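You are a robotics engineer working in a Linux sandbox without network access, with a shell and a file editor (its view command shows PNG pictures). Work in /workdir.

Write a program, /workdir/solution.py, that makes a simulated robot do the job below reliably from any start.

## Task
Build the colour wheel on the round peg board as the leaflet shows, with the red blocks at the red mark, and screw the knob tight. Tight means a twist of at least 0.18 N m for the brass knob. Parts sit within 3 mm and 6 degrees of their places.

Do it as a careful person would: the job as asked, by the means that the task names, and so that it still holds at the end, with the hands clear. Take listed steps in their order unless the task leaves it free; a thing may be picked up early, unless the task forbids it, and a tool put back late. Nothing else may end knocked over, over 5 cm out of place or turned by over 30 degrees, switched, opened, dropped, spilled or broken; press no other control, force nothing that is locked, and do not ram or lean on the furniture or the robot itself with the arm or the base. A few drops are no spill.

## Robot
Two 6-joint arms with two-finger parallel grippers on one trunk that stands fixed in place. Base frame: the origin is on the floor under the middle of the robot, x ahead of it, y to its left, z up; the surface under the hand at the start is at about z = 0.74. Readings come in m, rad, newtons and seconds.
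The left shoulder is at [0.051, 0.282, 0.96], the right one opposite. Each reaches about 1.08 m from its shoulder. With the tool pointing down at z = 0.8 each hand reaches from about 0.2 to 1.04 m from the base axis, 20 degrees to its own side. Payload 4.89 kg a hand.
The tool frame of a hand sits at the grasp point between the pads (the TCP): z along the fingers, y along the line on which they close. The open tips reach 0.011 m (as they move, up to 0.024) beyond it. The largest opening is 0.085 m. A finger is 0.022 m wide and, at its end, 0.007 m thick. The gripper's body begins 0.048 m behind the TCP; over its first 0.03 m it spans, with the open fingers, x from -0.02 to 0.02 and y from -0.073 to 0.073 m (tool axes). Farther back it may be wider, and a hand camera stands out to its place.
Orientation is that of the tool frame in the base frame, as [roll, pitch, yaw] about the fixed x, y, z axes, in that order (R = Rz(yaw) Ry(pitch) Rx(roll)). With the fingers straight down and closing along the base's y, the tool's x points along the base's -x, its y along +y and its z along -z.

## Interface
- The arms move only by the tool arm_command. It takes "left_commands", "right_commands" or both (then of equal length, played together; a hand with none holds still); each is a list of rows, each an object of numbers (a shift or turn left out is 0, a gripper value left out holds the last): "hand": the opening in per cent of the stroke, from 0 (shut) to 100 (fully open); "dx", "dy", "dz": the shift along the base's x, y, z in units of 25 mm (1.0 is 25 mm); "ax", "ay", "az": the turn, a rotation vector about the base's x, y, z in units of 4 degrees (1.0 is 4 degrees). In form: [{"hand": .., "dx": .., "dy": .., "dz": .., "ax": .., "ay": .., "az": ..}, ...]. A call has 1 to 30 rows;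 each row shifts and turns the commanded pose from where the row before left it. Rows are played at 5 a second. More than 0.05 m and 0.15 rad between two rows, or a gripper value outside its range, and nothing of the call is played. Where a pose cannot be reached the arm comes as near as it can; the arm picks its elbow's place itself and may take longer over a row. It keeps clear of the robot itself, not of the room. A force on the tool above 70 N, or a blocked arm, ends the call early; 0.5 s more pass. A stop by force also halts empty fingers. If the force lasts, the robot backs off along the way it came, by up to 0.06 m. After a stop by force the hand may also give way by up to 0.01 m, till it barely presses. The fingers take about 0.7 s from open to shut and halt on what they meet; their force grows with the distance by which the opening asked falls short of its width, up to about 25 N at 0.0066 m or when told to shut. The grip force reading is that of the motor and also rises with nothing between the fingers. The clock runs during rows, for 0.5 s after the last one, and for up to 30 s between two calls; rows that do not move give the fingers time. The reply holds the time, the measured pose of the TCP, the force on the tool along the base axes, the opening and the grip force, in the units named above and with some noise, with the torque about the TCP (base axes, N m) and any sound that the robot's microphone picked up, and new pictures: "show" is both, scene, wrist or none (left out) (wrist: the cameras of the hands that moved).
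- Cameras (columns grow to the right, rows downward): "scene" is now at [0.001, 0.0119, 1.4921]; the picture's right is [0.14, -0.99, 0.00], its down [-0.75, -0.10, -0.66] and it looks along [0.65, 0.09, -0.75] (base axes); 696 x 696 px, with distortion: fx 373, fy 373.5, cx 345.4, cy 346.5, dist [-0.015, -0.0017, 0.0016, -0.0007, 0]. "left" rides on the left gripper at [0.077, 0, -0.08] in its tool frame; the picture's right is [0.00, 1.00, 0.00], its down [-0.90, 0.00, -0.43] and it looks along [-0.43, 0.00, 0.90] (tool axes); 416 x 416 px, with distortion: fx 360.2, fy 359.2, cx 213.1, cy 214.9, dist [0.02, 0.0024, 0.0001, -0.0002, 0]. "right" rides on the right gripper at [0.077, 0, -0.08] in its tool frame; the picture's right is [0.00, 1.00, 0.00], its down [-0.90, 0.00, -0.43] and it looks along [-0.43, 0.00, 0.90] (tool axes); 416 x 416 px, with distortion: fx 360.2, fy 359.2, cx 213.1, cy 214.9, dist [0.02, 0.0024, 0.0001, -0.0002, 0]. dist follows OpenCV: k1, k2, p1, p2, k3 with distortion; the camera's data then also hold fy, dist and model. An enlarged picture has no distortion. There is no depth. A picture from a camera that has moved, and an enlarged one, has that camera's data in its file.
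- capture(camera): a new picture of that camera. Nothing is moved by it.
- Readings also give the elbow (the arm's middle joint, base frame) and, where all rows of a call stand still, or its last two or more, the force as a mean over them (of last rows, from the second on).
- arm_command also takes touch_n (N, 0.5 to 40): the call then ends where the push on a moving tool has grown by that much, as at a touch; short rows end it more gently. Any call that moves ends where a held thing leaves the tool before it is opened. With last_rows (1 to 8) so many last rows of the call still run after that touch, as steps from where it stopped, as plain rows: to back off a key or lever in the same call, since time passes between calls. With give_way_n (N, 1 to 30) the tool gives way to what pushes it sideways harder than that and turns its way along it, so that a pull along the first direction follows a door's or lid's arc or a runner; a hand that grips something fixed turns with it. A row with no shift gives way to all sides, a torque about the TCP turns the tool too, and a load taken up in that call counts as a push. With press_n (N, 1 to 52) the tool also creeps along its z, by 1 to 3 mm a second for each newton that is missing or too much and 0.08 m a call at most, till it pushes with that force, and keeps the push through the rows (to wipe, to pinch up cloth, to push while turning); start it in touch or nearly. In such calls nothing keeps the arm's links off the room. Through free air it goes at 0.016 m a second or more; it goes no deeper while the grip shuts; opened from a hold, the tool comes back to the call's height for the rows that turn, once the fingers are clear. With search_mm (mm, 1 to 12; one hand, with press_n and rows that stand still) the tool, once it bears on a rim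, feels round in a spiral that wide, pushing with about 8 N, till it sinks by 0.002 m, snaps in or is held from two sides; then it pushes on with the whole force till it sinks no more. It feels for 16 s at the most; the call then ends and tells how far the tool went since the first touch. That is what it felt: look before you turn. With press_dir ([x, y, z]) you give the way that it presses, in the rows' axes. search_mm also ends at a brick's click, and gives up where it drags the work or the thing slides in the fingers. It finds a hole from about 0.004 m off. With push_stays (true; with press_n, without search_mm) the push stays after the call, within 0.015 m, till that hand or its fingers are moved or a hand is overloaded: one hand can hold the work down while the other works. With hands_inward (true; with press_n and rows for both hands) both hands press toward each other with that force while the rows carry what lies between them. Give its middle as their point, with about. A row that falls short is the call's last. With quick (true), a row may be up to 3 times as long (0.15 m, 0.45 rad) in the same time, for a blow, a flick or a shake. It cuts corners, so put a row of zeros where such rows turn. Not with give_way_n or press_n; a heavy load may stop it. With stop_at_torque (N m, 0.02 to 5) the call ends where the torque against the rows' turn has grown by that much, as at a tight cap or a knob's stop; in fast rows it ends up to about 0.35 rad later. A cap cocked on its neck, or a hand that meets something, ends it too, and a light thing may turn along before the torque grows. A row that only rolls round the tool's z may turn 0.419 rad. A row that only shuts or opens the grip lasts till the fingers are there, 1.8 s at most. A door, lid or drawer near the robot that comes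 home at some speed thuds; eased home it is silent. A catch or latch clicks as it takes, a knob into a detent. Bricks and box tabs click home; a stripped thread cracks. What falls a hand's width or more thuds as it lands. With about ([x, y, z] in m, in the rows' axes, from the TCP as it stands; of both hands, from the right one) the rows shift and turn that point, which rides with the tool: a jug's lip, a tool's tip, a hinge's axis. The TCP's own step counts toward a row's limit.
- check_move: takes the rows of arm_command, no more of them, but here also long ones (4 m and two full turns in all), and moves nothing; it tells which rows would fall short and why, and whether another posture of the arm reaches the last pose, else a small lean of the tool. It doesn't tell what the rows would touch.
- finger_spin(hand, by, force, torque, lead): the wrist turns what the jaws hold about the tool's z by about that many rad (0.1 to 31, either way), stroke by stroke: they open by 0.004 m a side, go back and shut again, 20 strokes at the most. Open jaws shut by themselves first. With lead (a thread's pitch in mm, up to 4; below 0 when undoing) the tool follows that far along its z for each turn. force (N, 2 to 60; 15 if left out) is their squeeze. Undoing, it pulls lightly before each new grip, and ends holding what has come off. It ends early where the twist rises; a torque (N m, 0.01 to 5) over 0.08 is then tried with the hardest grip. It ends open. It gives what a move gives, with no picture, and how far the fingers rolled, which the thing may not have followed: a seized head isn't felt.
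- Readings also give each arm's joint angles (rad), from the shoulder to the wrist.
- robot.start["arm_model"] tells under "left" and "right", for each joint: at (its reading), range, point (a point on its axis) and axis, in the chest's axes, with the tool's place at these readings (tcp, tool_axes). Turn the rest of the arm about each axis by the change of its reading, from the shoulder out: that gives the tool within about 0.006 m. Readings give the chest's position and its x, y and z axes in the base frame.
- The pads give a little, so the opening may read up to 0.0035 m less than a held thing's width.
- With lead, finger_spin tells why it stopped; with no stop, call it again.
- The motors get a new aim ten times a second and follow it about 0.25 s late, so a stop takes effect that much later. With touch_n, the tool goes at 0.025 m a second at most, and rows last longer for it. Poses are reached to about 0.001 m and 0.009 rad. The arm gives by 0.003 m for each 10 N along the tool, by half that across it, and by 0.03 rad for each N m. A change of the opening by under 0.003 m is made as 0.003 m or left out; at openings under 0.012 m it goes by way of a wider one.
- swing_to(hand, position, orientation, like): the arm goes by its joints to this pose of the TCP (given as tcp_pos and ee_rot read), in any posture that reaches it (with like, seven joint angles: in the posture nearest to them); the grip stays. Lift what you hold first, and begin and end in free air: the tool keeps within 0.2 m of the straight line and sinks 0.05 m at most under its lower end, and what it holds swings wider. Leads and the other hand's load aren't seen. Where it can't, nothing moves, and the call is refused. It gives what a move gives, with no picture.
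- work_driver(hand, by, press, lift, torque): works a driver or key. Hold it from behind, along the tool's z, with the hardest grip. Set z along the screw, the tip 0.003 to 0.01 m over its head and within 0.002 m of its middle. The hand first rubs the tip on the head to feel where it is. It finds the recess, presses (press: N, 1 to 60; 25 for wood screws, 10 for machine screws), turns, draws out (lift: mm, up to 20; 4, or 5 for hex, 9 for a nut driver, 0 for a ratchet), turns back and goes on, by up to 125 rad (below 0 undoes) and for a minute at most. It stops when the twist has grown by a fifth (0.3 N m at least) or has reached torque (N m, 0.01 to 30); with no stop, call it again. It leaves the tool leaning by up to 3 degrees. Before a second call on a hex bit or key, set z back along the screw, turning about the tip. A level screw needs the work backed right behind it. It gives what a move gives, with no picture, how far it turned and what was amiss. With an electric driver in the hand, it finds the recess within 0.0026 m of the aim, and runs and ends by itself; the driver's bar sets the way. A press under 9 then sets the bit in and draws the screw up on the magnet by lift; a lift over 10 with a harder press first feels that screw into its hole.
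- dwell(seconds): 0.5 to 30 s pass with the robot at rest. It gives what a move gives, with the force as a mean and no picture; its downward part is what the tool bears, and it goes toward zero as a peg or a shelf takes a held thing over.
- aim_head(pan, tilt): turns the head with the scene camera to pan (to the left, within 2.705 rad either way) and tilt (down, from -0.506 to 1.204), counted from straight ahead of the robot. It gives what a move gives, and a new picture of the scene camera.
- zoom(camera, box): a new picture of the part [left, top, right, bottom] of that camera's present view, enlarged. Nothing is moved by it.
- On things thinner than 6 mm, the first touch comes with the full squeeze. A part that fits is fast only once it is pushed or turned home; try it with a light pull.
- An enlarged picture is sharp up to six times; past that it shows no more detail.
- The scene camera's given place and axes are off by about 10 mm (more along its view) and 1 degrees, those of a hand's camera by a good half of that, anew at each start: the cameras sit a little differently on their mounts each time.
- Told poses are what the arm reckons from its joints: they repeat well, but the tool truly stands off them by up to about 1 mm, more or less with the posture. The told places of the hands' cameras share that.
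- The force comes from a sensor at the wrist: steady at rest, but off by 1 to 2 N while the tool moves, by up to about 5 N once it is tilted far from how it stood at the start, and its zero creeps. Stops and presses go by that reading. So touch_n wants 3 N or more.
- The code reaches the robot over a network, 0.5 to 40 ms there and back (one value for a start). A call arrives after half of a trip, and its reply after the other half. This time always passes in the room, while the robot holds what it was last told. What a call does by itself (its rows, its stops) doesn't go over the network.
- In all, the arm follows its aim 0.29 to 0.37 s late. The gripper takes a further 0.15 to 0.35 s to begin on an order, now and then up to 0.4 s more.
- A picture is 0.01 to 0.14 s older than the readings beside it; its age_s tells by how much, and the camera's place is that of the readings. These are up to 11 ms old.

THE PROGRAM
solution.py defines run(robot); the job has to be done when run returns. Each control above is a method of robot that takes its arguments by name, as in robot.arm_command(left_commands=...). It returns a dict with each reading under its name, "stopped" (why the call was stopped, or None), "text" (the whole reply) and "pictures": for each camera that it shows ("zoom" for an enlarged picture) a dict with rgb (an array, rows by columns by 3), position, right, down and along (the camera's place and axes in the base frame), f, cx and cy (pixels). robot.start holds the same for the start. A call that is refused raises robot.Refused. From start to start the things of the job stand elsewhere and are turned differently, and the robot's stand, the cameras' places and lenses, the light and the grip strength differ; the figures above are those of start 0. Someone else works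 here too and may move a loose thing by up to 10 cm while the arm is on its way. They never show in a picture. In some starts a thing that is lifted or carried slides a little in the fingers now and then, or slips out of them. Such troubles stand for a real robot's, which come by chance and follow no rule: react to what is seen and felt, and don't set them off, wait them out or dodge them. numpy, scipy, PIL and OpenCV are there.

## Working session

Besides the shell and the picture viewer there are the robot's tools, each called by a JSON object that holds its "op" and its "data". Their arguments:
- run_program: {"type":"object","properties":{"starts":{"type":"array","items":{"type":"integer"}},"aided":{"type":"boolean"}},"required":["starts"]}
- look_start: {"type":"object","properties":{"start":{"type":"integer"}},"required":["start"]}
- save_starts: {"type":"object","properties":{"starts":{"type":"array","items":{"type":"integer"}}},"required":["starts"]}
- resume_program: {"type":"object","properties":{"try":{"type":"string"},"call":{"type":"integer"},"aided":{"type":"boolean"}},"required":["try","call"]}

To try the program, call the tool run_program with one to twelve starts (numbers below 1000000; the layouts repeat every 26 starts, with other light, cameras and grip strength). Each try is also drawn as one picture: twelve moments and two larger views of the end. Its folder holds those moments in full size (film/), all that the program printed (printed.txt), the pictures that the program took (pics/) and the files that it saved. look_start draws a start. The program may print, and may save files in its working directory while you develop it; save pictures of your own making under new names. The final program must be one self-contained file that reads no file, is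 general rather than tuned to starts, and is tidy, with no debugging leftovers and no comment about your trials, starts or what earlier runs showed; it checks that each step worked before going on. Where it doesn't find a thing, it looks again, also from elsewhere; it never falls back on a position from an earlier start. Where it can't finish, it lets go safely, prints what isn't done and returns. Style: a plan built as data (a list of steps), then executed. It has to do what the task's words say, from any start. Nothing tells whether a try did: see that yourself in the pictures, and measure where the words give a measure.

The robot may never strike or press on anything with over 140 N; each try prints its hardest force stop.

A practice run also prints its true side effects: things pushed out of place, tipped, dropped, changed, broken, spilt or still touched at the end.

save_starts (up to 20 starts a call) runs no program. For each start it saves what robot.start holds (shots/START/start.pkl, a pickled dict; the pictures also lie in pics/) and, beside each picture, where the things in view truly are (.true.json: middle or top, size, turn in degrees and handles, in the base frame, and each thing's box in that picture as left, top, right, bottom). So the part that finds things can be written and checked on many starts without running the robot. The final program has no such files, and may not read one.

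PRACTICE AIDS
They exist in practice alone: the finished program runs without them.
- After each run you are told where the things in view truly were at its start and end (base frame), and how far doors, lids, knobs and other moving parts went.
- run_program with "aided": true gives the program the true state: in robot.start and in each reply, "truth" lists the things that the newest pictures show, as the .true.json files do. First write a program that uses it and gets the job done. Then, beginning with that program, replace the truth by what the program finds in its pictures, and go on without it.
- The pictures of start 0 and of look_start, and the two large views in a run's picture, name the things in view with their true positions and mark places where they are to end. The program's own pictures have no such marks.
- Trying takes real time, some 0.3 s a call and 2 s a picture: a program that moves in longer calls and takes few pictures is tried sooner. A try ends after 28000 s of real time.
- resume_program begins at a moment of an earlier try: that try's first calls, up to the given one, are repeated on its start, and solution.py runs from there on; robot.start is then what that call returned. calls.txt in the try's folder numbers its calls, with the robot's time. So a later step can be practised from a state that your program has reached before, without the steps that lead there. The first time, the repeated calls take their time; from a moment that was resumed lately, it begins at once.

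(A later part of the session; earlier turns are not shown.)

```bash
cd /workdir/dev; cat p3_things.py p4_find.py p5_world.py
```

```text
# ---------------------------------------------------------------- the kit

TABLE_GUESS = 0.74
BOARD_RADIUS = 120 * MM
BOARD_HEIGHT = 20 * MM
POST_HEIGHT = 80 * MM
THREAD_START = 8 * MM   # how far over its tight place the knob sits on the thread

# The board's frame lies on its top at the post, with x toward the red mark.
BOARD = lathe([(120, -20), (120, -2), (118, 0)], sides=36, pitch=3 * MM)
POST = lathe([(4, 0), (4, 78), (2.8, 80)], sides=12)
PEG = Solid(np.vstack([cuboid((-9, -5, 0), (9, 5, 6.5)), cuboid((-7.5, -3.5, 7), (7.5, 3.5, 8))]))
MARK = np.array([(101, 0, 0), (114, -26, 0), (117, 0, 0), (114, 26, 0)]) * MM
RIM_AND_MARK = np.concatenate([BOARD.edges[np.isclose(BOARD.edges[:, 0, 2], -2 * MM)], painted(MARK, MM)])
PEG_TOP = PEG.edges[PEG.edges[:, 0, 2] > 6.4 * MM]
WOOD_HUE = 42 * DEG


@dataclass(eq=False)
class Kind:
    """A shape of part; its frame lies in the middle of its underside."""
    solid: Solid
    floor: float            # how near to its underside the fingertips may come
    strengths: tuple        # the range of its colour's strength
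    shades: tuple = None    # for a bored part, the range of its brightness against the table's
    is_round: bool = True

    def __post_init__(self):
        self.width, _, self.height = np.ptp(self.solid.corners, axis=0)
        self.top_edges = self.solid.edges[np.isclose(self.solid.edges[:, 0, 2], self.height)]
        self.is_bored = self.shades is not None
        self.flip = nudge((0, 0, self.height, np.pi, 0, 0))
        # The faces on which it can lie, as their normals with the underside first.
        sides = ring(1, 0, 12) if self.is_round else [n for n in self.solid.planes[:, :3] if abs(n[2]) < 0.5]
        self.faces = np.array([-UP, UP, *sides])
        # The middle of the mouth of each socket or bore, and four points around it.
        mouth = np.vstack([(0, 0, 0), ring(9 * MM, 0, 4) * (1 if self.is_round else 1.4, 1, 0)])
        self.mouths = [(-UP, mouth), (UP, mouth + self.height * UP)][:1 + self.is_bored]


DEEP = Kind(wedge(36, 81.3, 18), 9.5 * MM, strengths=(0.5, 9), is_round=False)
PALE = Kind(wedge(32, 50, 31), 21.5 * MM, strengths=(0.17, 0.72), is_round=False)
HUB = Kind(lathe([(28.5, 0), (28.5, 44)]), 34 * MM, strengths=(0, 0.25), shades=(0, 0.7))
GREY = Kind(lathe([(24, 0), (24, 11)]), 2.5 * MM, strengths=(0, 0.25), shades=(0.65, 1.25))
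WHITE = Kind(lathe([(19, 0), (19, 11)]), 2.5 * MM, strengths=(0, 0.25), shades=(1.15, 9))
KNOB = Kind(lathe([(12.8, 0), (12.8, 12), (11.8, 15.3), (8.5, 18.2), (3.5, 19.8)], sides=48), 4 * MM, strengths=(0.75, 9))

# The leaflet's colours, anticlockwise from the red mark, with their hues in degrees.
WHEEL = {"red": 4, "orange": 35, "yellow": 55, "green": 108, "teal": 181, "blue": 218, "purple": 270, "pink": 321}
RINGS = {"deep": (DEEP, 82 * MM), "pale": (PALE, 46 * MM)}
STACK = {"black hub": (HUB, 0), "grey disc": (GREY, 0), "white disc": (WHITE, 0), "brass knob": (KNOB, 49)}


@dataclass(eq=False)
class Part:
    name: str
    kind: Kind
    hue: float
    seat: np.ndarray            # its place in the board's frame
    frame: np.ndarray = None    # where it lies loose, if that is known
    last_seen: np.ndarray = None
    seated: bool = False
    failures: int = 0

    def middle(self, frame):
        return apply(frame, self.kind.solid.middle)

    def strays(self, frame, other):
        """The farthest that one of its corners lies from where it would be at the other pose."""
        corners = self.kind.solid.corners
        return norm(apply(frame, corners) - apply(other, corners), axis=1).max()

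    def lose(self, frame):
        self.frame, self.last_seen, self.seated = None, self.middle(frame), False


def kit():
    parts = [Part(f"{shade} {colour} block", kind, hue * DEG, flat(0, 0, 0, k * np.pi / 4) @ pose((radius, 0, 0)))
             for shade, (kind, radius) in RINGS.items() for k, (colour, hue) in enumerate(WHEEL.items())]
    level = 0.0
    for name, (kind, hue) in STACK.items():
        parts.append(Part(name, kind, hue * DEG, pose((level + THREAD_START * (kind is KNOB)) * UP)))
        level += kind.height
    return parts


# ---------------------------------------------------------------- finding things in a picture

# For each round of a search: the share of poses that is kept, the size of a brood and its spread.
SEARCH_ROUNDS = ((1, 1, 0.3), (0.04, 6, 0.25), (0.015, 12, 0.2), (0.007, 20, 0.16),
                 (0.004, 30, 0.13), (0.002, 40, 0.1), (0.002, 40, 0.08))


def level_grid(low, high, z, pitch):
    x, y = np.meshgrid(np.arange(low[0], high[0], pitch), np.arange(low[1], high[1], pitch), indexing="ij")
    return np.stack([x, y, np.full_like(x, z)], -1)


def of_hue(tints, hue, strengths, width=20 * DEG):
    """Which tints are of this hue and strength."""
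    near = abs(np.angle(tints * np.exp(-1j * hue))) < width
    return near & (abs(tints) > strengths[0]) & (abs(tints) < strengths[1])


def white_of(view, points):
    """The camera's colour cast, from points most of which lie on the grey table."""
    tints = view.colours(points[view.sees(points)])[1] + view.white
    tints = tints[abs(tints) <= np.percentile(abs(tints), 70)]
    return np.median(tints.real) + 1j * np.median(tints.imag)


def find_board(view, z, seated=()):
    """The board's rough pose, from its round wooden rim, the red mark and the blocks on it."""
    pitch = 3 * MM
    grid = level_grid((0.4, -0.8), (1.3, 0.8), z, pitch)
    wood = of_hue(view.colours(grid)[1], WOOD_HUE, (0.3, 0.95), 15 * DEG) - 0.3
    wood = wood * view.sees(grid.reshape(-1, 3)).reshape(wood.shape)
    out = norm(np.mgrid[-50:51, -50:51], axis=0) * pitch - BOARD_RADIUS
    inner, outer = (out < 0) & (out > -15 * MM), (out > 0) & (out < 24 * MM)
    score = cv2.filter2D(wood, -1, inner / inner.sum() - outer / outer.sum(), borderType=cv2.BORDER_CONSTANT)
    if score.max() < 0.45:
        return None
    middle = grid[np.unravel_index(score.argmax(), score.shape)]
    probes = [((x * MM, y * MM, 0), WHEEL["red"] * DEG) for x in (102, 107, 112, 117) for y in (-10, 0, 10)]
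    probes += [(part.seat[:3, 3] + part.kind.height * UP, part.hue) for part in seated if not part.kind.is_round] * 3
    spots, hues = (np.array(column) for column in zip(*probes))
    yaws = np.arange(180) * 2 * DEG
    tints = view.colours(np.array([apply(flat(*middle, yaw), spots) for yaw in yaws]))[1]
    votes = ndimage.uniform_filter1d(of_hue(tints, hues, (0.2, 9)).sum(1) * 1.0, 7, mode="wrap")
    return flat(*middle, np.angle(np.exp(1j * yaws[votes >= 0.85 * votes.max()]).sum()))


def in_sight(view, part, frame, bodies=()):
    """The share of a part that the picture can show."""
    return view.sees(apply(frame, part.kind.solid.corners), bodies).mean()


def looks_like(view, part, frame, bodies=()):
    """Whether a part at this pose shows that part's colour."""
    kind, middle = part.kind, part.middle(frame)
    inner = middle + 0.7 * (apply(frame, kind.solid.skin[::3]) - middle)
    inner = inner[view.sees(inner, bodies)]
    if len(inner) < 8:
        return False
    light, tints = view.colours(inner)
    if not kind.is_bored:
        return of_hue(tints, part.hue, kind.strengths, 14 * DEG).mean() > 0.45
    around = view.colours(middle + ring(kind.solid.radius + 20 * MM, 0))[0]
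    shade = np.exp(np.percentile(light, 65) - np.median(around))
    return np.median(abs(tints)) < kind.strengths[1] and kind.shades[0] < shade < kind.shades[1]


def confirm(views, part, guess, bodies=(), reaches=(7, 4, 2, 1.5)):
    """The fit of a part that lies near the guess, or None if the pictures do not bear it out."""
    kind = part.kind
    spreads = (8 * MM, 8 * MM, 0, 0, 0, 0 if kind.is_round and tilt_of(guess) < DEG else 10 * DEG)
    fit = fit_pose(views, kind.solid.edges, guess, spreads, reaches, bodies, pose(part.middle(guess)))
    return fit if fit.support > (0.45 if kind.is_round else 0.6) and fit.count >= 20 else None


class Clues:
    """What one picture shows of one part: its colour, the steps in colour and the dark holes."""

    def __init__(self, view, part):
        self.view, self.kind = view, part.kind
        tints, light = view.tint(view.logs), view.logs.mean(2)
        weak, strong = part.kind.strengths
        if part.kind.is_bored:
            grey = (abs(tints) < strong) & view.uncovered
            shade = np.exp(light - np.percentile(light[grey], 65)) if grey.any() else light
            like = 1.0 * (grey & (shade > part.kind.shades[0]) & (shade < part.kind.shades[1]))
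        else:
            like = (0.5 * of_hue(tints, part.hue, (weak, 1.2 * strong), 14 * DEG)
                    + 0.5 * of_hue(tints, part.hue, (0.7 * weak, 1.6 * strong), 20 * DEG))
        self.like = cv2.GaussianBlur(like, (0, 0), 1.2).ravel()
        self.colour = cv2.GaussianBlur(view.contrast, (0, 0), 1.0).reshape(-1, 3)
        self.light, self.uncovered = light.ravel(), view.uncovered.ravel()

    def index(self, pixels):
        size = len(self.view.rgb)
        return np.clip(pixels + 0.5, 0, size - 1).astype(int) @ (1, size)

    def likeness(self, points, unseen):
        spots = self.index(self.view.project(points))
        return np.where(self.uncovered[spots], self.like[spots], unseen)

    def scores(self, frames, spread):
        """How well each pose's outline parts the right colour from another, and its holes show dark."""
        view, solid = self.view, self.kind.solid
        local = inv(view.frame) @ frames
        eyes = inv(local)[:, :3, 3]

        def seen(points):
            return points @ local[:, :3, :3].transpose(0, 2, 1) + local[:, None, :3, 3]

        points, _, *normals = solid.edges[::3].transpose(1, 0, 2)
        one, other = (eyes @ normal.T > (normal * points).sum(1) for normal in normals)
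        which, rows = np.nonzero(one != other)
        rim = view.pixels(seen(points)[which, rows])
        step = spread * (rim - view.pixels(seen(solid.middle[None]))[which, 0])
        inner, outer = self.index(rim - step), self.index(rim + step)
        change = norm(self.colour[inner] - self.colour[outer], axis=1)
        each = self.like[inner] * (1 - 0.3 * self.like[outer]) * change / (change + 8)
        each = np.where(self.uncovered[inner] & self.uncovered[outer], each, 0.25)
        scores = np.bincount(which, each, len(frames)) / np.bincount(which, minlength=len(frames)).clip(1)
        for normal, mouth in self.kind.mouths:
            spots = self.index(view.pixels(seen(mouth)))
            depth = self.light[spots[:, 1:]].min(1) - self.light[spots[:, 0]]
            shows = (unit(eyes - mouth[0]) @ normal > 0.25) & self.uncovered[spots[:, 0]]
            scores += 0.25 * shows * (np.clip(depth / 0.3, 0, 1) - 0.45)
        return scores


def search_pose(views, part, middles, level, upright=False):
    """Poses about these middles in which the pictures may show the part, and their scores; the best first.

    Many poses are drawn at random. In each round the better ones are kept, and
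    each gives way to the best of a brood of poses near it.
    """
    solid, dice = part.kind.solid, np.random.default_rng(0)
    clues = [Clues(view, part) for view in views]
    unseen = 0.5 * (len(views) > 1)
    chances = np.prod([clue.likeness(middles, unseen) + 0.05 * unseen for clue in clues], 0)
    if chances.sum() < 3:
        return []
    count = 4000 if upright else 40000 // len(views)
    play = np.array([1, 1, 0, 0, 0, 1] if upright else [1] * 6)
    rests = np.array([laid(face) for face in part.kind.faces[:1 if upright else 6]])
    tips = dice.normal(size=(count, 3)) * dice.choice([0, 0.5], (count, 1)) * play[3:]
    axes = turns(dice.uniform(-np.pi, np.pi, (count, 1)) * UP) @ turns(tips) @ dice.choice(rests, count)
    frames = solid.posed(dice.choice(middles, count, p=chances / chances.sum()), axes, level)
    for share, brood, spread in SEARCH_ROUNDS:
        frames = np.repeat(frames[:max(round(share * count), 10)], brood, 0)
        moves = dice.normal(size=(len(frames), 6)) * spread * play
        moves[::brood] = 0
        frames = solid.posed(frames[:, :3] @ (*solid.middle, 1) + 0.011 * moves[:, :3],
                             turns(0.7 * moves[:, 3:]) @ frames[:, :3, :3], level)
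        scores = np.mean([clue.scores(frames, spread) for clue in clues], 0)
        best = scores.reshape(-1, brood).argmax(1) + np.arange(0, len(frames), brood)
        best = best[np.argsort(-scores[best])]
        frames, scores = frames[best], scores[best]
    return list(zip(frames, scores))


def find_held(view, solid, guess, pinch_point):
    """The pose of a body that may have slid and swung between the pads, or None."""
    steady = fit_pose([view], solid.edges, guess, (3 * MM, 0.5 * MM, 2 * MM, 0.3 * DEG, 0.5 * DEG, 0.3 * DEG),
                      (10, 6, 3, 2, 1.5), pivot=pinch_point)
    if steady.support > 0.85:
        return steady.frame
    starts = [pinch_point @ nudge((x * MM, 0, z * MM, 0, swing * DEG, 0)) @ inv(pinch_point) @ guess
              for x in (0, -6, 6) for z in (0, 6) for swing in (0, -12, 12, -25, 25)]
    fits = [fit_pose([view], solid.edges, start, (3 * MM, 0.5 * MM, 3 * MM, 0.5 * DEG, 6 * DEG, 0.5 * DEG),
                     (10, 6, 3, 2, 1.5), pivot=pinch_point) for start in starts]
    best = max(fits, key=lambda fit: fit.support - 0.3 * norm(rotvec(inv(guess) @ fit.frame)))
    best = best if best.support > steady.support + 0.15 else steady
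    return best.frame if best.support > 0.45 else None


# ---------------------------------------------------------------- what is known of the table

BOARD_PLAY = (2 * MM, 2 * MM, 0.7 * MM, 0, 0, DEG)
SEAT_PLAY = (0.5 * MM, 0.5 * MM, 4 * MM, 4 * DEG, 4 * DEG, 2 * DEG)
LOOSE_PLAY = (4 * MM, 4 * MM, 4 * MM, 10 * DEG, 10 * DEG, 10 * DEG)
LOW_CLUTTER = 0.09
TALL_CLUTTER = 0.3


class World:
    """The board, the parts, the bare table and the things on it that are no part of the job."""

    def __init__(self):
        self.level = TABLE_GUESS
        self.board = None
        self.parts = kit()
        self.clutter = np.zeros((0, 3))
        self.top = np.zeros((0, 3))
        self.bare = np.zeros((0, 3))
        self.uncharted = set()

    def named(self, name):
        return next(part for part in self.parts if part.name == name)

    def seated(self):
        return [part for part in self.parts if part.seated]

    def loose(self):
        return [part for part in self.parts if not part.seated and part.frame is not None]

    def lost(self):
        return [part for part in self.parts if not part.seated and part.frame is None]

    def free_pegs(self):
        return [part.seat for part in self.parts if not part.seated and not part.kind.is_round]

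    def bodies(self, but=None):
        """The post and the parts, as pairs of solid and pose."""
        placed = [(part, self.board @ part.seat) for part in self.seated()] + [(p, p.frame) for p in self.loose()]
        return [(POST, self.board)] + [(part.kind.solid, frame) for part, frame in placed if part is not but]

    def cloud(self, but=None):
        """Points on everything that a hand must keep clear of."""
        bodies = self.bodies(but) + [(BOARD, self.board)] + [(PEG, self.board @ seat) for seat in self.free_pegs()]
        return np.vstack([self.clutter] + [apply(frame, solid.skin) for solid, frame in bodies])

    def board_edges(self, but=None):
        pegs = [moved_edges(seat, PEG_TOP) for seat in self.free_pegs() if but is None or seat is not but.seat]
        tops = [moved_edges(part.seat, part.kind.top_edges[::2]) for part in self.seated() if part is not but]
        return np.concatenate([RIM_AND_MARK, *pegs, *tops])

    def track_board(self, view, but=None, reaches=(6, 3, 2, 1.5)):
        """Corrects the board's pose from a picture, and tells whether the picture bears it out."""
        guess = pose((*self.board[:2, 3], self.level + BOARD_HEIGHT), self.board[:3, :3])
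        fit = fit_pose([view], self.board_edges(but), guess, BOARD_PLAY, reaches, self.bodies())
        found = fit.support > 0.5 and fit.count >= 60
        if found:
            self.board = fit.frame
        return found

    def in_seat(self, views, part):
        """Whether the pictures show the part in its seat."""
        seat, solid = self.board @ part.seat, part.kind.solid
        fit = fit_pose(views, solid.edges, seat, SEAT_PLAY, (9, 5, 3, 2, 1.5), self.bodies(part))
        error = abs(apply(fit.frame, solid.corners) - apply(seat, solid.corners))[:, 2].max()
        return fit.support > 0.55 and fit.count >= 20 and error < 2.5 * MM

    def room(self, part, middles):
        """Those of the points at which a part's middle could be: over the table, and not inside another thing."""
        middles = middles[cKDTree(self.top[:, :2]).query(middles[:, :2], distance_upper_bound=0.03)[0] < 0.03]
        for solid, frame in self.bodies(part)[1:] + [(BOARD, self.board)]:
            near = np.flatnonzero(norm(middles - apply(frame, solid.middle), axis=1) < solid.radius + 4 * MM)
            middles = np.delete(middles, near[solid.distance(apply(inv(frame), middles[near])) < 4 * MM], 0)
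        return middles

    def in_view(self, view, heights):
        """Points at these heights over the table that the picture shows well."""
        points = np.vstack([level_grid(view.eye - 0.3, view.eye + 0.3, self.level + height, 3 * MM).reshape(-1, 3)
                            for height in heights])
        return points[view.faces(points) & view.inside(view.project(points))]

    def discover(self, view, part):
        """Looks in a picture for a part that stands upright on the table."""
        middles = self.room(part, self.in_view(view, [part.kind.height / 2]))
        for guess, score in search_pose([view], part, middles, self.level, upright=True)[:1]:
            fit = confirm([view], part, guess)
            if (fit and fit.support > (0.68 if part.kind.is_bored else 0.78) and score > 0.35
                    and in_sight(view, part, fit.frame) > 0.8 and looks_like(view, part, fit.frame)):
                part.frame = fit.frame

    def glimpse(self, view, part, ruled_out):
        """Where a picture may show the part, however it lies; or None."""
        middles = self.room(part, self.in_view(view, np.arange(6, 80, 9) * MM))
        for spot in ruled_out:
            middles = middles[norm((middles - spot)[:, :2], axis=1) > 0.03]
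        found = search_pose([view], part, middles, self.level)
        return part.middle(found[0][0]) if found and found[0][1] > 0.5 else None

    def identify(self, views, part, spot):
        """Finds from pictures taken all around a spot how the part lies there, if it does."""
        kind, bodies = part.kind, self.bodies(part)
        if norm(part.middle(self.board @ part.seat) - spot) < 0.03 and self.in_seat(views, part):
            part.seated = True
            return
        middles = self.room(part, spot + np.mgrid[-48:49:3, -48:49:3, -40:41:4].reshape(3, -1).T * MM)
        fits = [(fit_pose(views, kind.solid.edges, guess, LOOSE_PLAY, (6, 4, 2.5, 1.5), bodies, pose(part.middle(guess))), score)
                for guess, score in search_pose(views, part, middles[middles[:, 2] > self.level], self.level)[:5]]
        if not fits:
            return
        fit, score = max(fits, key=lambda pair: pair[0].support + 3 * pair[1])
        resting = confirm(views, part, self.at_rest(part, fit.frame), bodies)
        if resting and (resting.support > fit.support - 0.08 or part.strays(fit.frame, resting.frame) < 2 * MM):
            fit = resting
        if fit.support > 0.62 and score > 0.4 and any(looks_like(view, part, fit.frame, bodies) for view in views):
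            part.frame = fit.frame @ kind.flip if kind.is_bored and fit.frame[2, 2] < 0 else fit.frame

    def at_rest(self, part, frame):
        """The pose in which the part would lie on the table with its lowest face."""
        normals = part.kind.faces @ frame[:3, :3].T
        axes = laid(normals[normals[:, 2].argmin()]) @ frame[:3, :3]
        return part.kind.solid.posed(part.middle(frame) * (1, 1, 0), axes[None], self.level)[0]

    def observe(self, view, but=None):
        """Corrects the loose parts that a picture shows, and marks as lost those that are gone."""
        for part in self.loose():
            bodies = self.bodies(part)
            if part is not but and view.faces(part.frame[:3, 3]) and in_sight(view, part, part.frame, bodies) > 0.7:
                fit = confirm([view], part, part.frame, bodies)
                if fit:
                    part.frame = fit.frame
                elif not looks_like(view, part, part.frame, bodies):
                    part.lose(part.frame)

    def chart(self, view):
        """Finds the bare table in a picture from the head, and how high the rest may stand."""
        free = self.bare_pixels(view)
        grid = level_grid((0.3, -0.9), (1.35, 0.9), self.level, 0.015).reshape(-1, 3)
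        table = cv2.erode(cv2.fillConvexPoly(0 * free, cv2.convexHull(cv2.findNonZero(free)), 1), np.ones((9, 9)))
        grid = grid[(sample(table, view.project(grid))[:, 0] > 0) & view.sees(grid)]
        heights = np.arange(0, TALL_CLUTTER, 0.015)
        columns = grid[:, None] + heights[:, None] * UP
        low, tall = (np.cumsum(sample(mask, view.project(columns))[..., 0], axis=1) == 0
                     for mask in (free, cv2.morphologyEx(free, cv2.MORPH_CLOSE, np.ones((71, 71)))))
        self.top, self.bare, self.uncharted = grid, grid[~low[:, 0]], set(self.lost())
        self.clutter = columns[tall[:, -1:] | (low & (heights <= LOW_CLUTTER))]

    def bare_pixels(self, view):
        """The pixels that show the grey table or the kit, as far as they join up with the board."""
        light = cv2.GaussianBlur(view.logs.mean(2), (0, 0), 1.0)
        free = ((abs(view.tint(view.logs)) < 0.14) & (norm(np.gradient(light), axis=0) < 0.022)).astype(np.uint8)
        known = np.zeros_like(free)
        for solid, frame in self.bodies() + [(BOARD, self.board)]:
            cv2.fillConvexPoly(known, view.outline(solid, frame), 1)
        regions = ndimage.label(cv2.morphologyEx(free, cv2.MORPH_OPEN, np.ones((3, 3)))
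                                | cv2.dilate(known, np.ones((11, 11))))[0]
        column, row = view.project(self.board[:3, 3]).round().astype(int)
        return cv2.morphologyEx((regions == regions[row, column]).astype(np.uint8), cv2.MORPH_CLOSE, np.ones((9, 9)))
```

```bash
cd /workdir/dev; cat p6_hand.py
```

```text
# ---------------------------------------------------------------- arms and hands

STROKE = 85 * MM
ARM_LENGTH = 0.817
WRIST_LINK = 0.1
WRIST_OFFSET = 0.134
WRIST_RADIUS = 0.065
HAND_LENGTH = 0.242
ROLL_LIMIT = 2.9
TILT_LIMIT = 66 * DEG
FINGER = Solid(np.vstack([cuboid((-11, 0, -6), (11, 7, 0)), cuboid((-11, 0, -38), (11, 13, -6)),
                          cuboid((-14, 0, -70), (14, 31, -46))]))
KNUCKLE = Solid(cuboid((-20, 30, -80), (20, 56, -42)))


class Mishap(Exception):
    """A step did not go as planned, and is to be begun again."""


def fingertip(gap):
    """How far the fingers reach beyond the TCP at this opening."""
    return np.sqrt(0.0575 ** 2 - (gap / 2 - 0.0057) ** 2) - 0.033


def fingers(tool, gap):
    """The bodies that stand in front of a hand's camera."""
    return [(solid, tool @ flat(0, 0, fingertip(gap), side) @ pose((0, offset, 0)))
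            for solid, offset in ((FINGER, gap / 2), (KNUCKLE, 0)) for side in (0, np.pi)]


def hand_boxes(gap):
    """The half of the hand on the tool's +y side, as pairs of low and high corners."""
    y, z = gap / 2 / MM, fingertip(gap) / MM
    return MM * np.array([((-11, y, z - 6), (11, y + 7, z)),
                          ((-11, y, z - 38), (11, y + 13, z - 5)),
                          ((-14, y, z - 46), (14, y + 20, z - 38)),
                          ((-14, y, z - 75), (14, y + 31, z - 46)),
                          ((-20, 0, -100), (20, 0.3 * y + 60, -48)),
                          ((-57, 0, -250), (42, 42, -80)),
                          ((40, 0, -117), (100, 16, -82))])


def lowest(tools, gap):
    """The height of the hand's lowest point."""
    boxes, ups = hand_boxes(gap), tools[..., 2, :3]
    downhill = np.where((False, True, False), -abs(ups), ups)
    return (downhill @ boxes.mean(1).T - abs(ups) @ np.ptp(boxes, axis=1).T / 2).min(-1) + tools[..., 2, 3]


class Arm:
    """The build of one arm, with its elbow up and the middle link of its wrist pointing outward."""

    def __init__(self, side, start):
        self.side = side
        self.outward = 1 if side == "left" else -1
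        chest = pose(start["chest position"], np.transpose(start["chest axes"]))
        self.shoulder = apply(chest, np.array(start["arm_model"][side]["point"][0]))

    def wrist(self, place, along):
        """The places of the wrist's three joints, and the direction of its middle link."""
        offset = -self.outward * WRIST_OFFSET
        last = place - HAND_LENGTH * along
        x, y, _ = np.moveaxis(last - self.shoulder, -1, 0)
        across = heading(np.arctan2(y, x) - np.arcsin(offset / np.hypot(x, y)) + np.pi / 2)
        link = unit(np.cross(along, across))
        middle = last - WRIST_LINK * link
        return np.stack([middle - offset * across, middle, last]), link

    def roll(self, tools):
        link = self.wrist(tools[..., :3, 3], tools[..., :3, 2])[1]
        return np.arctan2((link * tools[..., :3, 1]).sum(-1), -(link * tools[..., :3, 0]).sum(-1))

    def slack(self, tools):
        """How much farther than to these poses the arm could stretch."""
        return ARM_LENGTH - norm(self.wrist(tools[..., :3, 3], tools[..., :3, 2])[0][0] - self.shoulder, axis=-1)

    def spare(self, tools):
        """As slack, but below zero where the wrist would pass a stop or come near to folding flat."""
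        along = tools[..., :3, 2]
        joints = self.wrist(tools[..., :3, 3], along)[0]
        sideways = abs((unit(joints[1] - joints[0]) * along).sum(-1))
        free = (abs(self.roll(tools)) < ROLL_LIMIT) & (sideways < 0.8) & (-along[..., 2] > np.cos(TILT_LIMIT))
        return np.where(free, self.slack(tools), -1.0)

    def within_reach(self, tools):
        """The poses, drawn toward the shoulder as far as need be."""
        tools = tools.copy()
        for _ in range(4):
            short = np.maximum(3 * MM - self.slack(tools), 0)
            tools[..., :2, 3] += short[..., None] * unit(self.shoulder[:2] - tools[..., :2, 3])
        return tools

    def line(self, a, b, pitch):
        """Poses on the straight way from a to b, without a; the last joint never passes its stop."""
        rolls = self.roll(a), self.roll(b)
        swing = np.hypot(rolls[1] - rolls[0], norm(b[:3, 2] - a[:3, 2]))
        count = int(np.ceil(max(norm(b[:3, 3] - a[:3, 3]), 0.3 * swing, MM) / pitch))
        shares = np.arange(1, count + 1)[:, None] / count
        place, along = (a[:3, k] + shares * (b[:3, k] - a[:3, k]) for k in (3, 2))
        along = unit(along)
        link = self.wrist(place, along)[1]
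        roll = rolls[0] + shares * (rolls[1] - rolls[0])
        x = -link * np.cos(roll) - np.cross(along, link) * np.sin(roll)
        tools = np.tile(np.eye(4), (count, 1, 1))
        tools[:, :3] = np.stack([x, np.cross(along, x), along, place], -1)
        return self.within_reach(tools)

    def clearance(self, tools, gap, cloud, level, load=None):
        """How near hand, wrist and load (a solid and its pose in the tool) come to the cloud or the table."""
        boxes = hand_boxes(gap)
        middles, halves = boxes.mean(1), (boxes[:, 1] - boxes[:, 0]) / 2
        least = 0.04
        for tool in tools:
            joints = self.wrist(tool[:3, 3], tool[:3, 2])[0]
            high = cloud[cloud[:, 2] > joints[:, 2].min() - WRIST_RADIUS - least]
            if len(high):
                least = min(least, cdist(joints, high).min() - WRIST_RADIUS)
            least = min(least, lowest(tool, gap) - level, joints[:, 2].min() - WRIST_RADIUS - level)
            if load:
                least = min(least, apply(tool @ load[1], load[0].corners)[:, 2].min() - level)
            near = (cloud - tool[:3, 3]) @ tool[:3, :3]
            near = near[(abs(near[:, 0] - 0.02) < 0.11) & (abs(near[:, 1]) < 0.1) & (near[:, 2] < 0.1)]
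            if not len(near):
                continue
            if load:
                least = min(least, load[0].distance(apply(inv(load[1]), near)).min())
            near[:, 1] = abs(near[:, 1])
            out = abs(near[:, None] - middles) - halves
            least = min(least, (norm(np.maximum(out, 0), axis=-1) + np.minimum(out.max(-1), 0)).min())
        return least


class Hand(Arm):
    """One arm of the robot with its gripper and its camera."""

    def __init__(self, side, robot, readings):
        super().__init__(side, robot.start)
        self.robot = robot
        self.readings = readings
        self.aim = self.tool
        self.mount = np.eye(4)
        self.white = 0j
        self.lens = inv(self.tool) @ View(robot.start["pictures"][side], self.mount).told
        self.home = pose((0.42, self.outward * 0.58, 1.1), pointing_down(np.pi / 2))
        self.part = None
        self.hold = None

    @property
    def tool(self):
        angles = self.readings[f"{self.side}_ee_rot"]
        return pose(self.readings[f"{self.side}_tcp_pos"], Rotation.from_euler("xyz", angles).as_matrix())

    @property
    def gap(self):
        return self.readings[f"{self.side}_finger_gap"]

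    @property
    def twist(self):
        return self.readings[f"{self.side}_torque"][2]

    @property
    def load(self):
        return self.part and (self.part.kind.solid, self.hold)

    def call(self, control, **arguments):
        try:
            reply = getattr(self.robot, control)(**arguments)
        except self.robot.Refused as refusal:
            raise Mishap(f"{control} was refused: {refusal}") from refusal
        self.readings.update(reply)
        return reply

    def follow(self, tools, gap=None, **options):
        """Plays a row for each pose, and tells why the arm stopped early, if it did."""
        rows = []
        for a, b in zip([self.aim, *tools], tools):
            steps = (*(b[:3, 3] - a[:3, 3]) / (25 * MM), *rotvec(b @ inv(a)) / (4 * DEG))
            rows.append({key: round(float(step), 5) for key, step in zip(("dx", "dy", "dz", "ax", "ay", "az"), steps)})
        if gap is not None:
            rows[0]["hand"] = float(min(100 * gap / STROKE, 100))
        stopped = None
        for first in range(0, len(rows), 30):
            stopped = self.call("arm_command", **{f"{self.side}_commands": rows[first:first + 30]}, **options)["stopped"]
            if stopped:
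                break
        self.aim = self.tool if stopped else tools[-1]
        return stopped

    def glide(self, *corners, gap=None):
        """Goes through free air, more gently with a load, and comes to rest at each corner."""
        legs = [self.line(a, b, 0.035 if self.part else 0.07) for a, b in zip([self.aim, *corners], corners)]
        stopped = self.follow([tool for leg in legs for tool in (*leg, leg[-1])], gap, quick=True)
        if stopped:
            raise Mishap(stopped)
        # Rows count from the commanded pose, which is never told, so aim is drawn toward the readings.
        miss = inv(self.aim) @ self.tool
        share = 0.4 if norm(miss[:3, 3]) < 1.5 * MM else 1.0
        self.aim = self.aim @ nudge(share * np.r_[miss[:3, 3], rotvec(miss)])
        if norm(miss[:3, 3]) > 10 * MM:
            raise Mishap(f"the {self.side} arm falls short")

    def feel(self, *corners, force=7.0, pitch=4 * MM):
        """Goes slowly along the corners, and tells why it stopped early, if it did."""
        legs = [self.line(a, b, pitch) for a, b in zip([self.aim, *corners], corners)]
        return self.follow(np.concatenate(legs), touch_n=force)

    def search(self):
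        """Feels round in a spiral, pressing down, till what is held sinks in."""
        self.follow([self.aim] * 2, press_n=9, search_mm=3, press_dir=[0, 0, -1])
        self.aim = self.tool

    def set_gap(self, gap):
        self.follow([self.aim], gap)

    def look(self):
        picture = self.call("capture", camera=self.side)["pictures"][self.side]
        return View(picture, self.mount, fingers(self.tool, self.gap), self.white)


def pointing_down(yaw, lean=0.0):
    """The tool's axes for closing along the heading yaw; a lean above zero lifts the camera."""
    return turn((yaw - np.pi / 2) * UP) @ np.diag([-1.0, 1.0, -1.0]) @ turn((0, lean, 0))
```

```bash
cd /workdir/dev; cat p7_plan.py
```

```text
# ---------------------------------------------------------------- choosing grips and ways

LEANS = np.array([0, 15, -15, 25, -25, 35, -35, 45, -45]) * DEG
OPEN_TO_TAKE = 11 * MM
OPEN_TO_LEAVE = 6 * MM
APPROACH = 30 * MM
LOOK_BACK = 85 * MM
LIFT = 20 * MM
SPARE = 6 * MM


@dataclass(eq=False)
class Grip:
    tool: np.ndarray    # in the part's frame
    width: float
    cost: float = 0.0


@dataclass
class Move:
    hand: Hand
    grip: Grip
    target: np.ndarray
    cost: float


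def pinch(middle, yaw, lean, gap, floor, top):
    """The tool pose whose pads bear about the middle, between the heights floor and top."""
    axes = pointing_down(yaw, lean)
    pad = (np.mgrid[-11:12, 0:1, -36:1].reshape(3, -1).T * MM + fingertip(gap) * UP) @ axes.T
    lift = floor - pad[:, 2].min()
    bearing = pad[pad[:, 2] + lift < top]
    return pose((*(middle - (bearing.min(0) + bearing.max(0)) / 2)[:2], lift), axes)


def grips_of(kind, leans=LEANS, askew=False):
    """Grips on two opposite faces; askew adds those on a block's end and the corner across from it."""
    if kind.is_round:
        yaws = np.arange(0, 360, 15)
    else:
        yaws = np.array([0, 180, 67.5, 247.5, 112.5, 292.5][:6 if askew else 2])
    grips = []
    for yaw in yaws * DEG:
        axis, corners = heading(yaw), kind.solid.corners
        spans = corners @ axis
        middle = (spans.min() + spans.max()) / 2 * axis
        on_corner = not kind.is_round and abs(axis[1]) > 0.1
        if on_corner:
            corner = corners[np.argmax(spans * np.sign(axis[0]) + 0.01 * corners[:, 0])]
            middle += corner - (corner @ axis) * axis
        for lean in leans:
            tool = pinch(middle, yaw, lean, np.ptp(spans), kind.floor, kind.height)
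            grips.append(Grip(tool, np.ptp(spans), (lean / 0.5) ** 2 - min(lean, 0) + 3 * on_corner))
    return grips


@cache
def grips_all_round(kind):
    """Grips from every side, for a part that lies anyhow."""
    solid, upright = kind.solid, grips_of(kind, askew=True)
    grips = upright + [Grip(kind.flip @ grip.tool, grip.width, grip.cost) for grip in upright]
    pads = np.mgrid[-1:2:2, -10:11:2, -33:0:2].reshape(3, -1).T[:, (1, 0, 2)]
    for axis in (UP, -UP, *ring(1, 0, 12 if kind.is_round else 2)):
        width = np.ptp(solid.corners @ axis)
        for swing in np.arange(0, 360, 15) * DEG:
            axes = laid(axis).T @ turn((-np.pi / 2, 0, 0)) @ turn((0, swing, 0))
            breadth = np.ptp(solid.corners @ axes[:, 0])
            for aside, depth in product((0, -0.22, 0.22), (-6 * MM, 0, 6 * MM, 12 * MM)):
                tips = pose(solid.middle, axes) @ pose((aside * breadth, 0, depth))
                bearing = solid.distance(apply(tips, pads * (MM, width / 2, MM))) < 0.3 * MM
                count = bearing.reshape(2, -1).sum(1).min()
                if count >= 10:
                    grips.append(Grip(backed(tips, fingertip(width)), width, 30 / count + 2 * abs(aside)))
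    return grips


@cache
def releases(kind):
    """The axes with which a part may be let go, and their costs.

    It may be tipped as long as it still falls on the face that is meant; a
    face costs more the more often the part has to be turned again from it.
    """
    tips = [angle * DEG * heading(way) for angle in (15, 30, 45) for way in np.arange(16) * np.pi / 8]
    found = []
    for face, tip in product(kind.faces[:1] if kind.is_bored else kind.faces, [np.zeros(3), *tips]):
        further = turn(tip + 10 * DEG * unit(tip)) @ laid(face)
        if kind.solid.falls_on(-further[2]) @ face > 0.96:
            regrips = 1 + face[2] + 0.5 * (not kind.is_round and abs(face[0]) > 0.9)
            found.append((turn(tip) @ laid(face), 12 * regrips + 5 * norm(tip)))
    return [np.array(column) for column in zip(*found)]


def spun(frame, kind):
    """The pose; for a round part, all its turns about its axis."""
    return frame @ np.array([flat(0, 0, 0, yaw * DEG) for yaw in range(0, 360, 15 if kind.is_round else 360)])


def rise_of(part):
    """From how high over its seat a part is lowered."""
    return (POST_HEIGHT - part.seat[2, 3] if part.kind.is_round else part.kind.height) + 6 * MM


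def reach_cost(hand, tools, rise):
    """Grows as the arm nears its full stretch or the hand lies flat; infinite where it cannot work at the pose."""
    spare = np.minimum(hand.spare(raised(tools, rise)), hand.spare(backed(tools, APPROACH)))
    steep = 10 * np.maximum(tools[..., 2, 2] + 0.7, 0)
    return np.where(spare > SPARE, np.maximum(1 - spare / 0.04, 0) * 2 + steep, np.inf)


@cache
def seat_grips(kind):
    """Beside the post the hand has to lean, and over the knob it has to stand upright."""
    return grips_of(kind, {PALE: LEANS[5:], KNOB: LEANS[:1]}.get(kind, LEANS))


class Planner:
    """Plans one part's moves while everything else stays where it is."""

    def __init__(self, world, hands, part):
        self.world, self.hands, self.part = world, hands, part
        self.cloud = world.cloud(but=part)
        self.known = {}

    def crowding(self, hand, tool, gap):
        """Grows as the open hand nears other things on its way in or out; infinite where it would touch."""
        key = (hand.side, tool.round(4).tobytes(), gap)
            tools = [backed(tool, distance) for distance in (0, 0.01, APPROACH, LOOK_BACK)]
            room = hand.clearance(tools, min(gap, STROKE), self.cloud, self.world.level)
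            self.known[key] = np.inf if room < 0.8 * MM else 3 * max(1 - room / (6 * MM), 0) ** 2

    def best(self, start, targets, grips, rise, costs=0.0, hands=None, accept=None):
        """The cheapest move from the start, or from the hand if there is none, to one of the targets."""
        hands = hands or self.hands
        holds = np.array([grip.tool for grip in grips])
        puts = targets[:, None] @ holds
        # After a failure, chance has a say, so that the same grip is not tried again and again.
        failures = self.part.failures if self.part else 0
        whims = np.random.default_rng(failures).uniform(0, failures, len(grips))
        table = []
        for hand in hands:
            picks = hand.tool if start is None else start @ holds
            cost = np.reshape(costs, (-1, 1)) + whims + [grip.cost for grip in grips] + reach_cost(hand, puts, rise)
            cost += 0.3 * abs(hand.roll(puts) - hand.roll(picks)) + 0.1 * abs(hand.roll(picks) - hand.roll(hand.tool))
            table.append(cost + (0 if start is None else reach_cost(hand, picks, LIFT)) + (hand.side == "right"))
        table = np.array(table)
        choice, least, budget = None, np.inf, len(self.known) + 1500
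        for h, t, g in zip(*np.unravel_index(np.argsort(table, axis=None), table.shape)):
            hand, grip, cost = hands[h], grips[g], table[h, t, g]
            if cost >= least or len(self.known) > budget:
                break
            if start is not None:
                cost += self.crowding(hand, start @ grip.tool, grip.width + OPEN_TO_TAKE)
            if cost < least:
                cost += self.crowding(hand, puts[t, g], grip.width + OPEN_TO_LEAVE)
            if cost < least and (accept is None or accept(targets[t])):
                choice, least = Move(hand, grip, targets[t], cost), cost
        return choice

    def to_seat(self, start):
        part = self.part
        return self.best(start, spun(self.world.board @ part.seat, part.kind), seat_grips(part.kind), rise_of(part))

    def spots(self, near, keep_out, elbow_room):
        """Points on the bare table with room for the part, and what it costs to take it there."""
        bare = self.world.bare[::2]
        room = cKDTree(np.vstack([self.cloud, keep_out])[:, :2]).query(bare[:, :2])[0] - self.part.kind.solid.radius
        inland = cKDTree(self.world.bare).query_ball_point(bare, 0.055, return_length=True) > 38
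        stretch = np.min([norm(bare - hand.shoulder, axis=1) for hand in self.hands], 0)
        costs = 5 * norm(bare - near[:3, 3], axis=1) + 40 * np.maximum(elbow_room - room, 0)
        usable = (room > 12 * MM) & inland & (stretch < 0.95)
        return bare[usable], costs[usable], stretch[usable]

    def to_handy_spot(self, keep_out):
        """A move to a spot from which the part can go straight to its seat."""
        part = self.part
        points, costs, _ = self.spots(part.frame, keep_out, 0.03)
        yaws = np.arange(0, 360, 360 if part.kind.is_round else 30) * DEG
        spots = np.array([flat(*point, yaw) for point in points for yaw in yaws]).reshape(-1, 4, 4)
        grips = seat_grips(part.kind)
        holds = np.array([grip.tool for grip in grips])
        seats = spun(self.world.board @ part.seat, part.kind)[:, None] @ holds
        costs = np.repeat(costs, len(yaws)) + np.min(
            [reach_cost(hand, spots[:, None] @ holds, LIFT) + [grip.cost for grip in grips]
             + reach_cost(hand, seats, rise_of(part)).min(0) for hand in self.hands], axis=(0, 2))
        order = np.argsort(costs)[:60 if part.kind.is_round else 900]
        targets, costs = spots[order], costs[order]
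        if part.kind.is_round:
            targets = np.reshape([spun(spot, part.kind)[::2] for spot in targets], (-1, 4, 4))
            costs = np.repeat(costs, 12)
        return self.best(part.frame, targets, grips_of(part.kind, askew=True), LIFT, costs,
                         accept=cache_by_pose(self.to_seat))

    def to_open_spot(self, keep_out, holder=None):
        """A move to an open spot that leaves the part upright, or as few turns from it as can be."""
        part, level = self.part, self.world.level
        start, hands = (None, [holder]) if holder else (part.frame, self.hands)
        grips = [Grip(inv(holder.hold), holder.gap)] if holder else self.open_grips()
        points, costs, stretch = self.spots(holder.tool if holder else start, keep_out, 0.07)
        costs += 15 * np.maximum(stretch - 0.72, 0)
        chosen = scattered(points, costs, 0.05)[:10]
        if not grips or not chosen:
            return None
        axes, prices = releases(part.kind)
        rests = part.kind.solid.posed(np.zeros(3), axes, level)
        clear = np.array([lowest(rests @ grip.tool, grip.width + OPEN_TO_LEAVE) > level + MM for grip in grips])
        clear &= np.array([(rests @ grip.tool)[:, 2, 2] < -np.cos(TILT_LIMIT) for grip in grips])
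        places = np.array([flat(x, y, 0, yaw) for x, y, _ in points[chosen] for yaw in np.arange(12) * 30 * DEG])
        costs = np.repeat(costs[chosen] - costs.min(), 12)
        moves = []
        for k in np.argsort(prices):
            if any(move.cost < prices[k] + 2 for move in moves):
                break
            if clear[:, k].any():
                usable = [grip for grip, is_clear in zip(grips, clear[:, k]) if is_clear]
                moves += filter(None, [self.best(start, places @ rests[k], usable, LIFT, costs + prices[k], hands)])
        return min(moves, key=lambda move: move.cost, default=None)

    def open_grips(self):
        """The grips with which a hand can get at the part as it lies."""
        grips = grips_all_round(self.part.kind)
        tools = self.part.frame @ np.array([grip.tool for grip in grips])
        reached = np.array([np.isfinite(reach_cost(hand, tools, LIFT)) for hand in self.hands]).T
        return [grip for grip, tool, by in zip(grips, tools, reached)
                if any(can and self.crowding(hand, tool, grip.width + OPEN_TO_TAKE) < np.inf
                       for hand, can in zip(self.hands, by))]

    def from_hand(self, hand, targets, rise):
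        """The best of the targets for the part as the hand now holds it."""
        return self.best(None, targets, [Grip(inv(hand.hold), hand.gap)], rise, hands=[hand])


def scattered(points, costs, distance):
    """The indices of the cheapest points, leaving out those near a cheaper one."""
    chosen = []
    for index in np.argsort(costs):
        if not chosen or norm(points[chosen] - points[index], axis=1).min() > distance:
            chosen.append(index)
    return chosen


def cache_by_pose(function):
    known = {}

    def cached(frame):
        key = frame.tobytes()
        if key not in known:
            known[key] = function(frame)
        return known[key]
    return cached


def route(world, hand, goal, gap):
    """The corners of the lowest way to the goal that stays clear of everything."""
    start, cloud = hand.aim, world.cloud()

    def room(tools):
        return hand.clearance(tools, max(gap, hand.gap), cloud, world.level, hand.load)

    wanted = min(0.014, room([start]) - MM, room([goal]) - MM)
    best, most = None, -np.inf
    for height in world.level + np.array([0, 0.075, 0.1, 0.125, 0.15, 0.18, 0.22, 0.28, 0.36]):
        tops = [hand.within_reach(raised(end, height - end[2, 3])) for end in (start, goal) if height > end[2, 3] + MM]
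        corners = [*tops, goal]
        found = room(np.concatenate([hand.line(a, b, 0.012) for a, b in zip([start, *corners], corners)]))
        if found >= wanted:
            return corners
        if found > most:
            best, most = corners, found
    return best


def viewpoint(world, hand, point, distance, roll=None, slant=0.0, bearing=None):
    """A free tool pose whose camera looks at the point with about this roll, slant and bearing; or None."""
    roll = hand.roll(hand.tool) if roll is None else roll
    tilts = [angle * heading(way) for angle in (15, 25, 35, 48) for way in np.arange(0, 360, 20) * DEG]
    cameras = np.array([pose(point, turn(tilt * DEG) @ pointing_down(yaw)) @ pose(-distance * UP)
                        for tilt in [np.zeros(3), *tilts] for yaw in np.arange(0, 360, 20) * DEG])
    tools, sights = cameras @ inv(hand.lens), cameras[:, :3, 2]
    if bearing is None:
        costs = 3 * abs(np.arccos(-sights[:, 2].clip(-1, 1)) - slant)
    else:
        costs = 8 * norm(sights - np.sin(slant) * heading(bearing) + np.cos(slant) * UP, axis=1)
    costs += (abs(hand.roll(tools) - roll) + 2 * np.arccos(-tools[:, 2, 2].clip(-1, 1)) ** 2
              + np.where(hand.spare(tools) > 0.015, 0, np.inf))
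    cloud = world.cloud()
    for index in np.argsort(costs)[:min(150, np.isfinite(costs).sum())]:
        if hand.clearance([tools[index]], STROKE, cloud, world.level, hand.load) > 0.02:
            return tools[index]
    return None


def board_shift(world, hands, origin):
    """The cheapest shift of the board that brings all empty seats within reach, and the parts in its way."""
    works = [raised(world.board @ part.seat @ np.array([grip.tool for grip in seat_grips(part.kind)]), rise_of(part))
             for part in world.parts if not part.seated]

    def spare(shifts):
        moves = np.array([pose(shift) for shift in shifts])[:, None]
        return np.min([np.max([hand.spare(moves @ tools) for hand in hands], axis=(0, 2)) for tools in works], axis=0)

    if spare([np.zeros(3)]) > 1.3 * SPARE:
        return np.zeros(3), []
    shifts = level_grid((-0.14, -0.14), (0.141, 0.141), 0, 0.007).reshape(-1, 3)
    ends = world.board[:2, 3] + shifts[:, :2]
    costs = norm(shifts, axis=1) + 3 * np.maximum(norm(ends - origin[:2, 3], axis=1) - 0.04, 0)
    costs[spare(shifts) < 3 * SPARE] = np.inf

    def in_the_way(points):
        tree = cKDTree(points[:, :2])
        return np.minimum(tree.query(ends)[0], tree.query((ends + world.board[:2, 3]) / 2)[0]) < BOARD_RADIUS + 6 * MM

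    blocked = {part: in_the_way(apply(part.frame, part.kind.solid.skin)) for part in world.loose()}
    costs += 0.03 * sum(blocked.values()) + (in_the_way(world.clutter) if len(world.clutter) else 0)
    best = np.argmin(costs)
    return shifts[best] if costs[best] < 1 else None, [part for part in blocked if blocked[part][best]]


def to_post(world, hands, shift):
    """A move that grips the post, over all that is on it, and shifts the board by it."""
    stack = [part.seat[2, 3] + part.kind.height for part in world.seated()]
    floor = max([45 * MM, *stack]) + 3 * MM
    grips = [Grip(pinch(np.zeros(3), yaw, lean, 8 * MM, floor, POST_HEIGHT), 8 * MM, abs(lean) + abs(np.cross(heading(yaw), unit(shift))[2]))
             for yaw in np.arange(0, 360, 15) * DEG for lean in LEANS[:5]]
    return Planner(world, hands, None).best(world.board, shifted(world.board, shift)[None], grips, LIFT)
```

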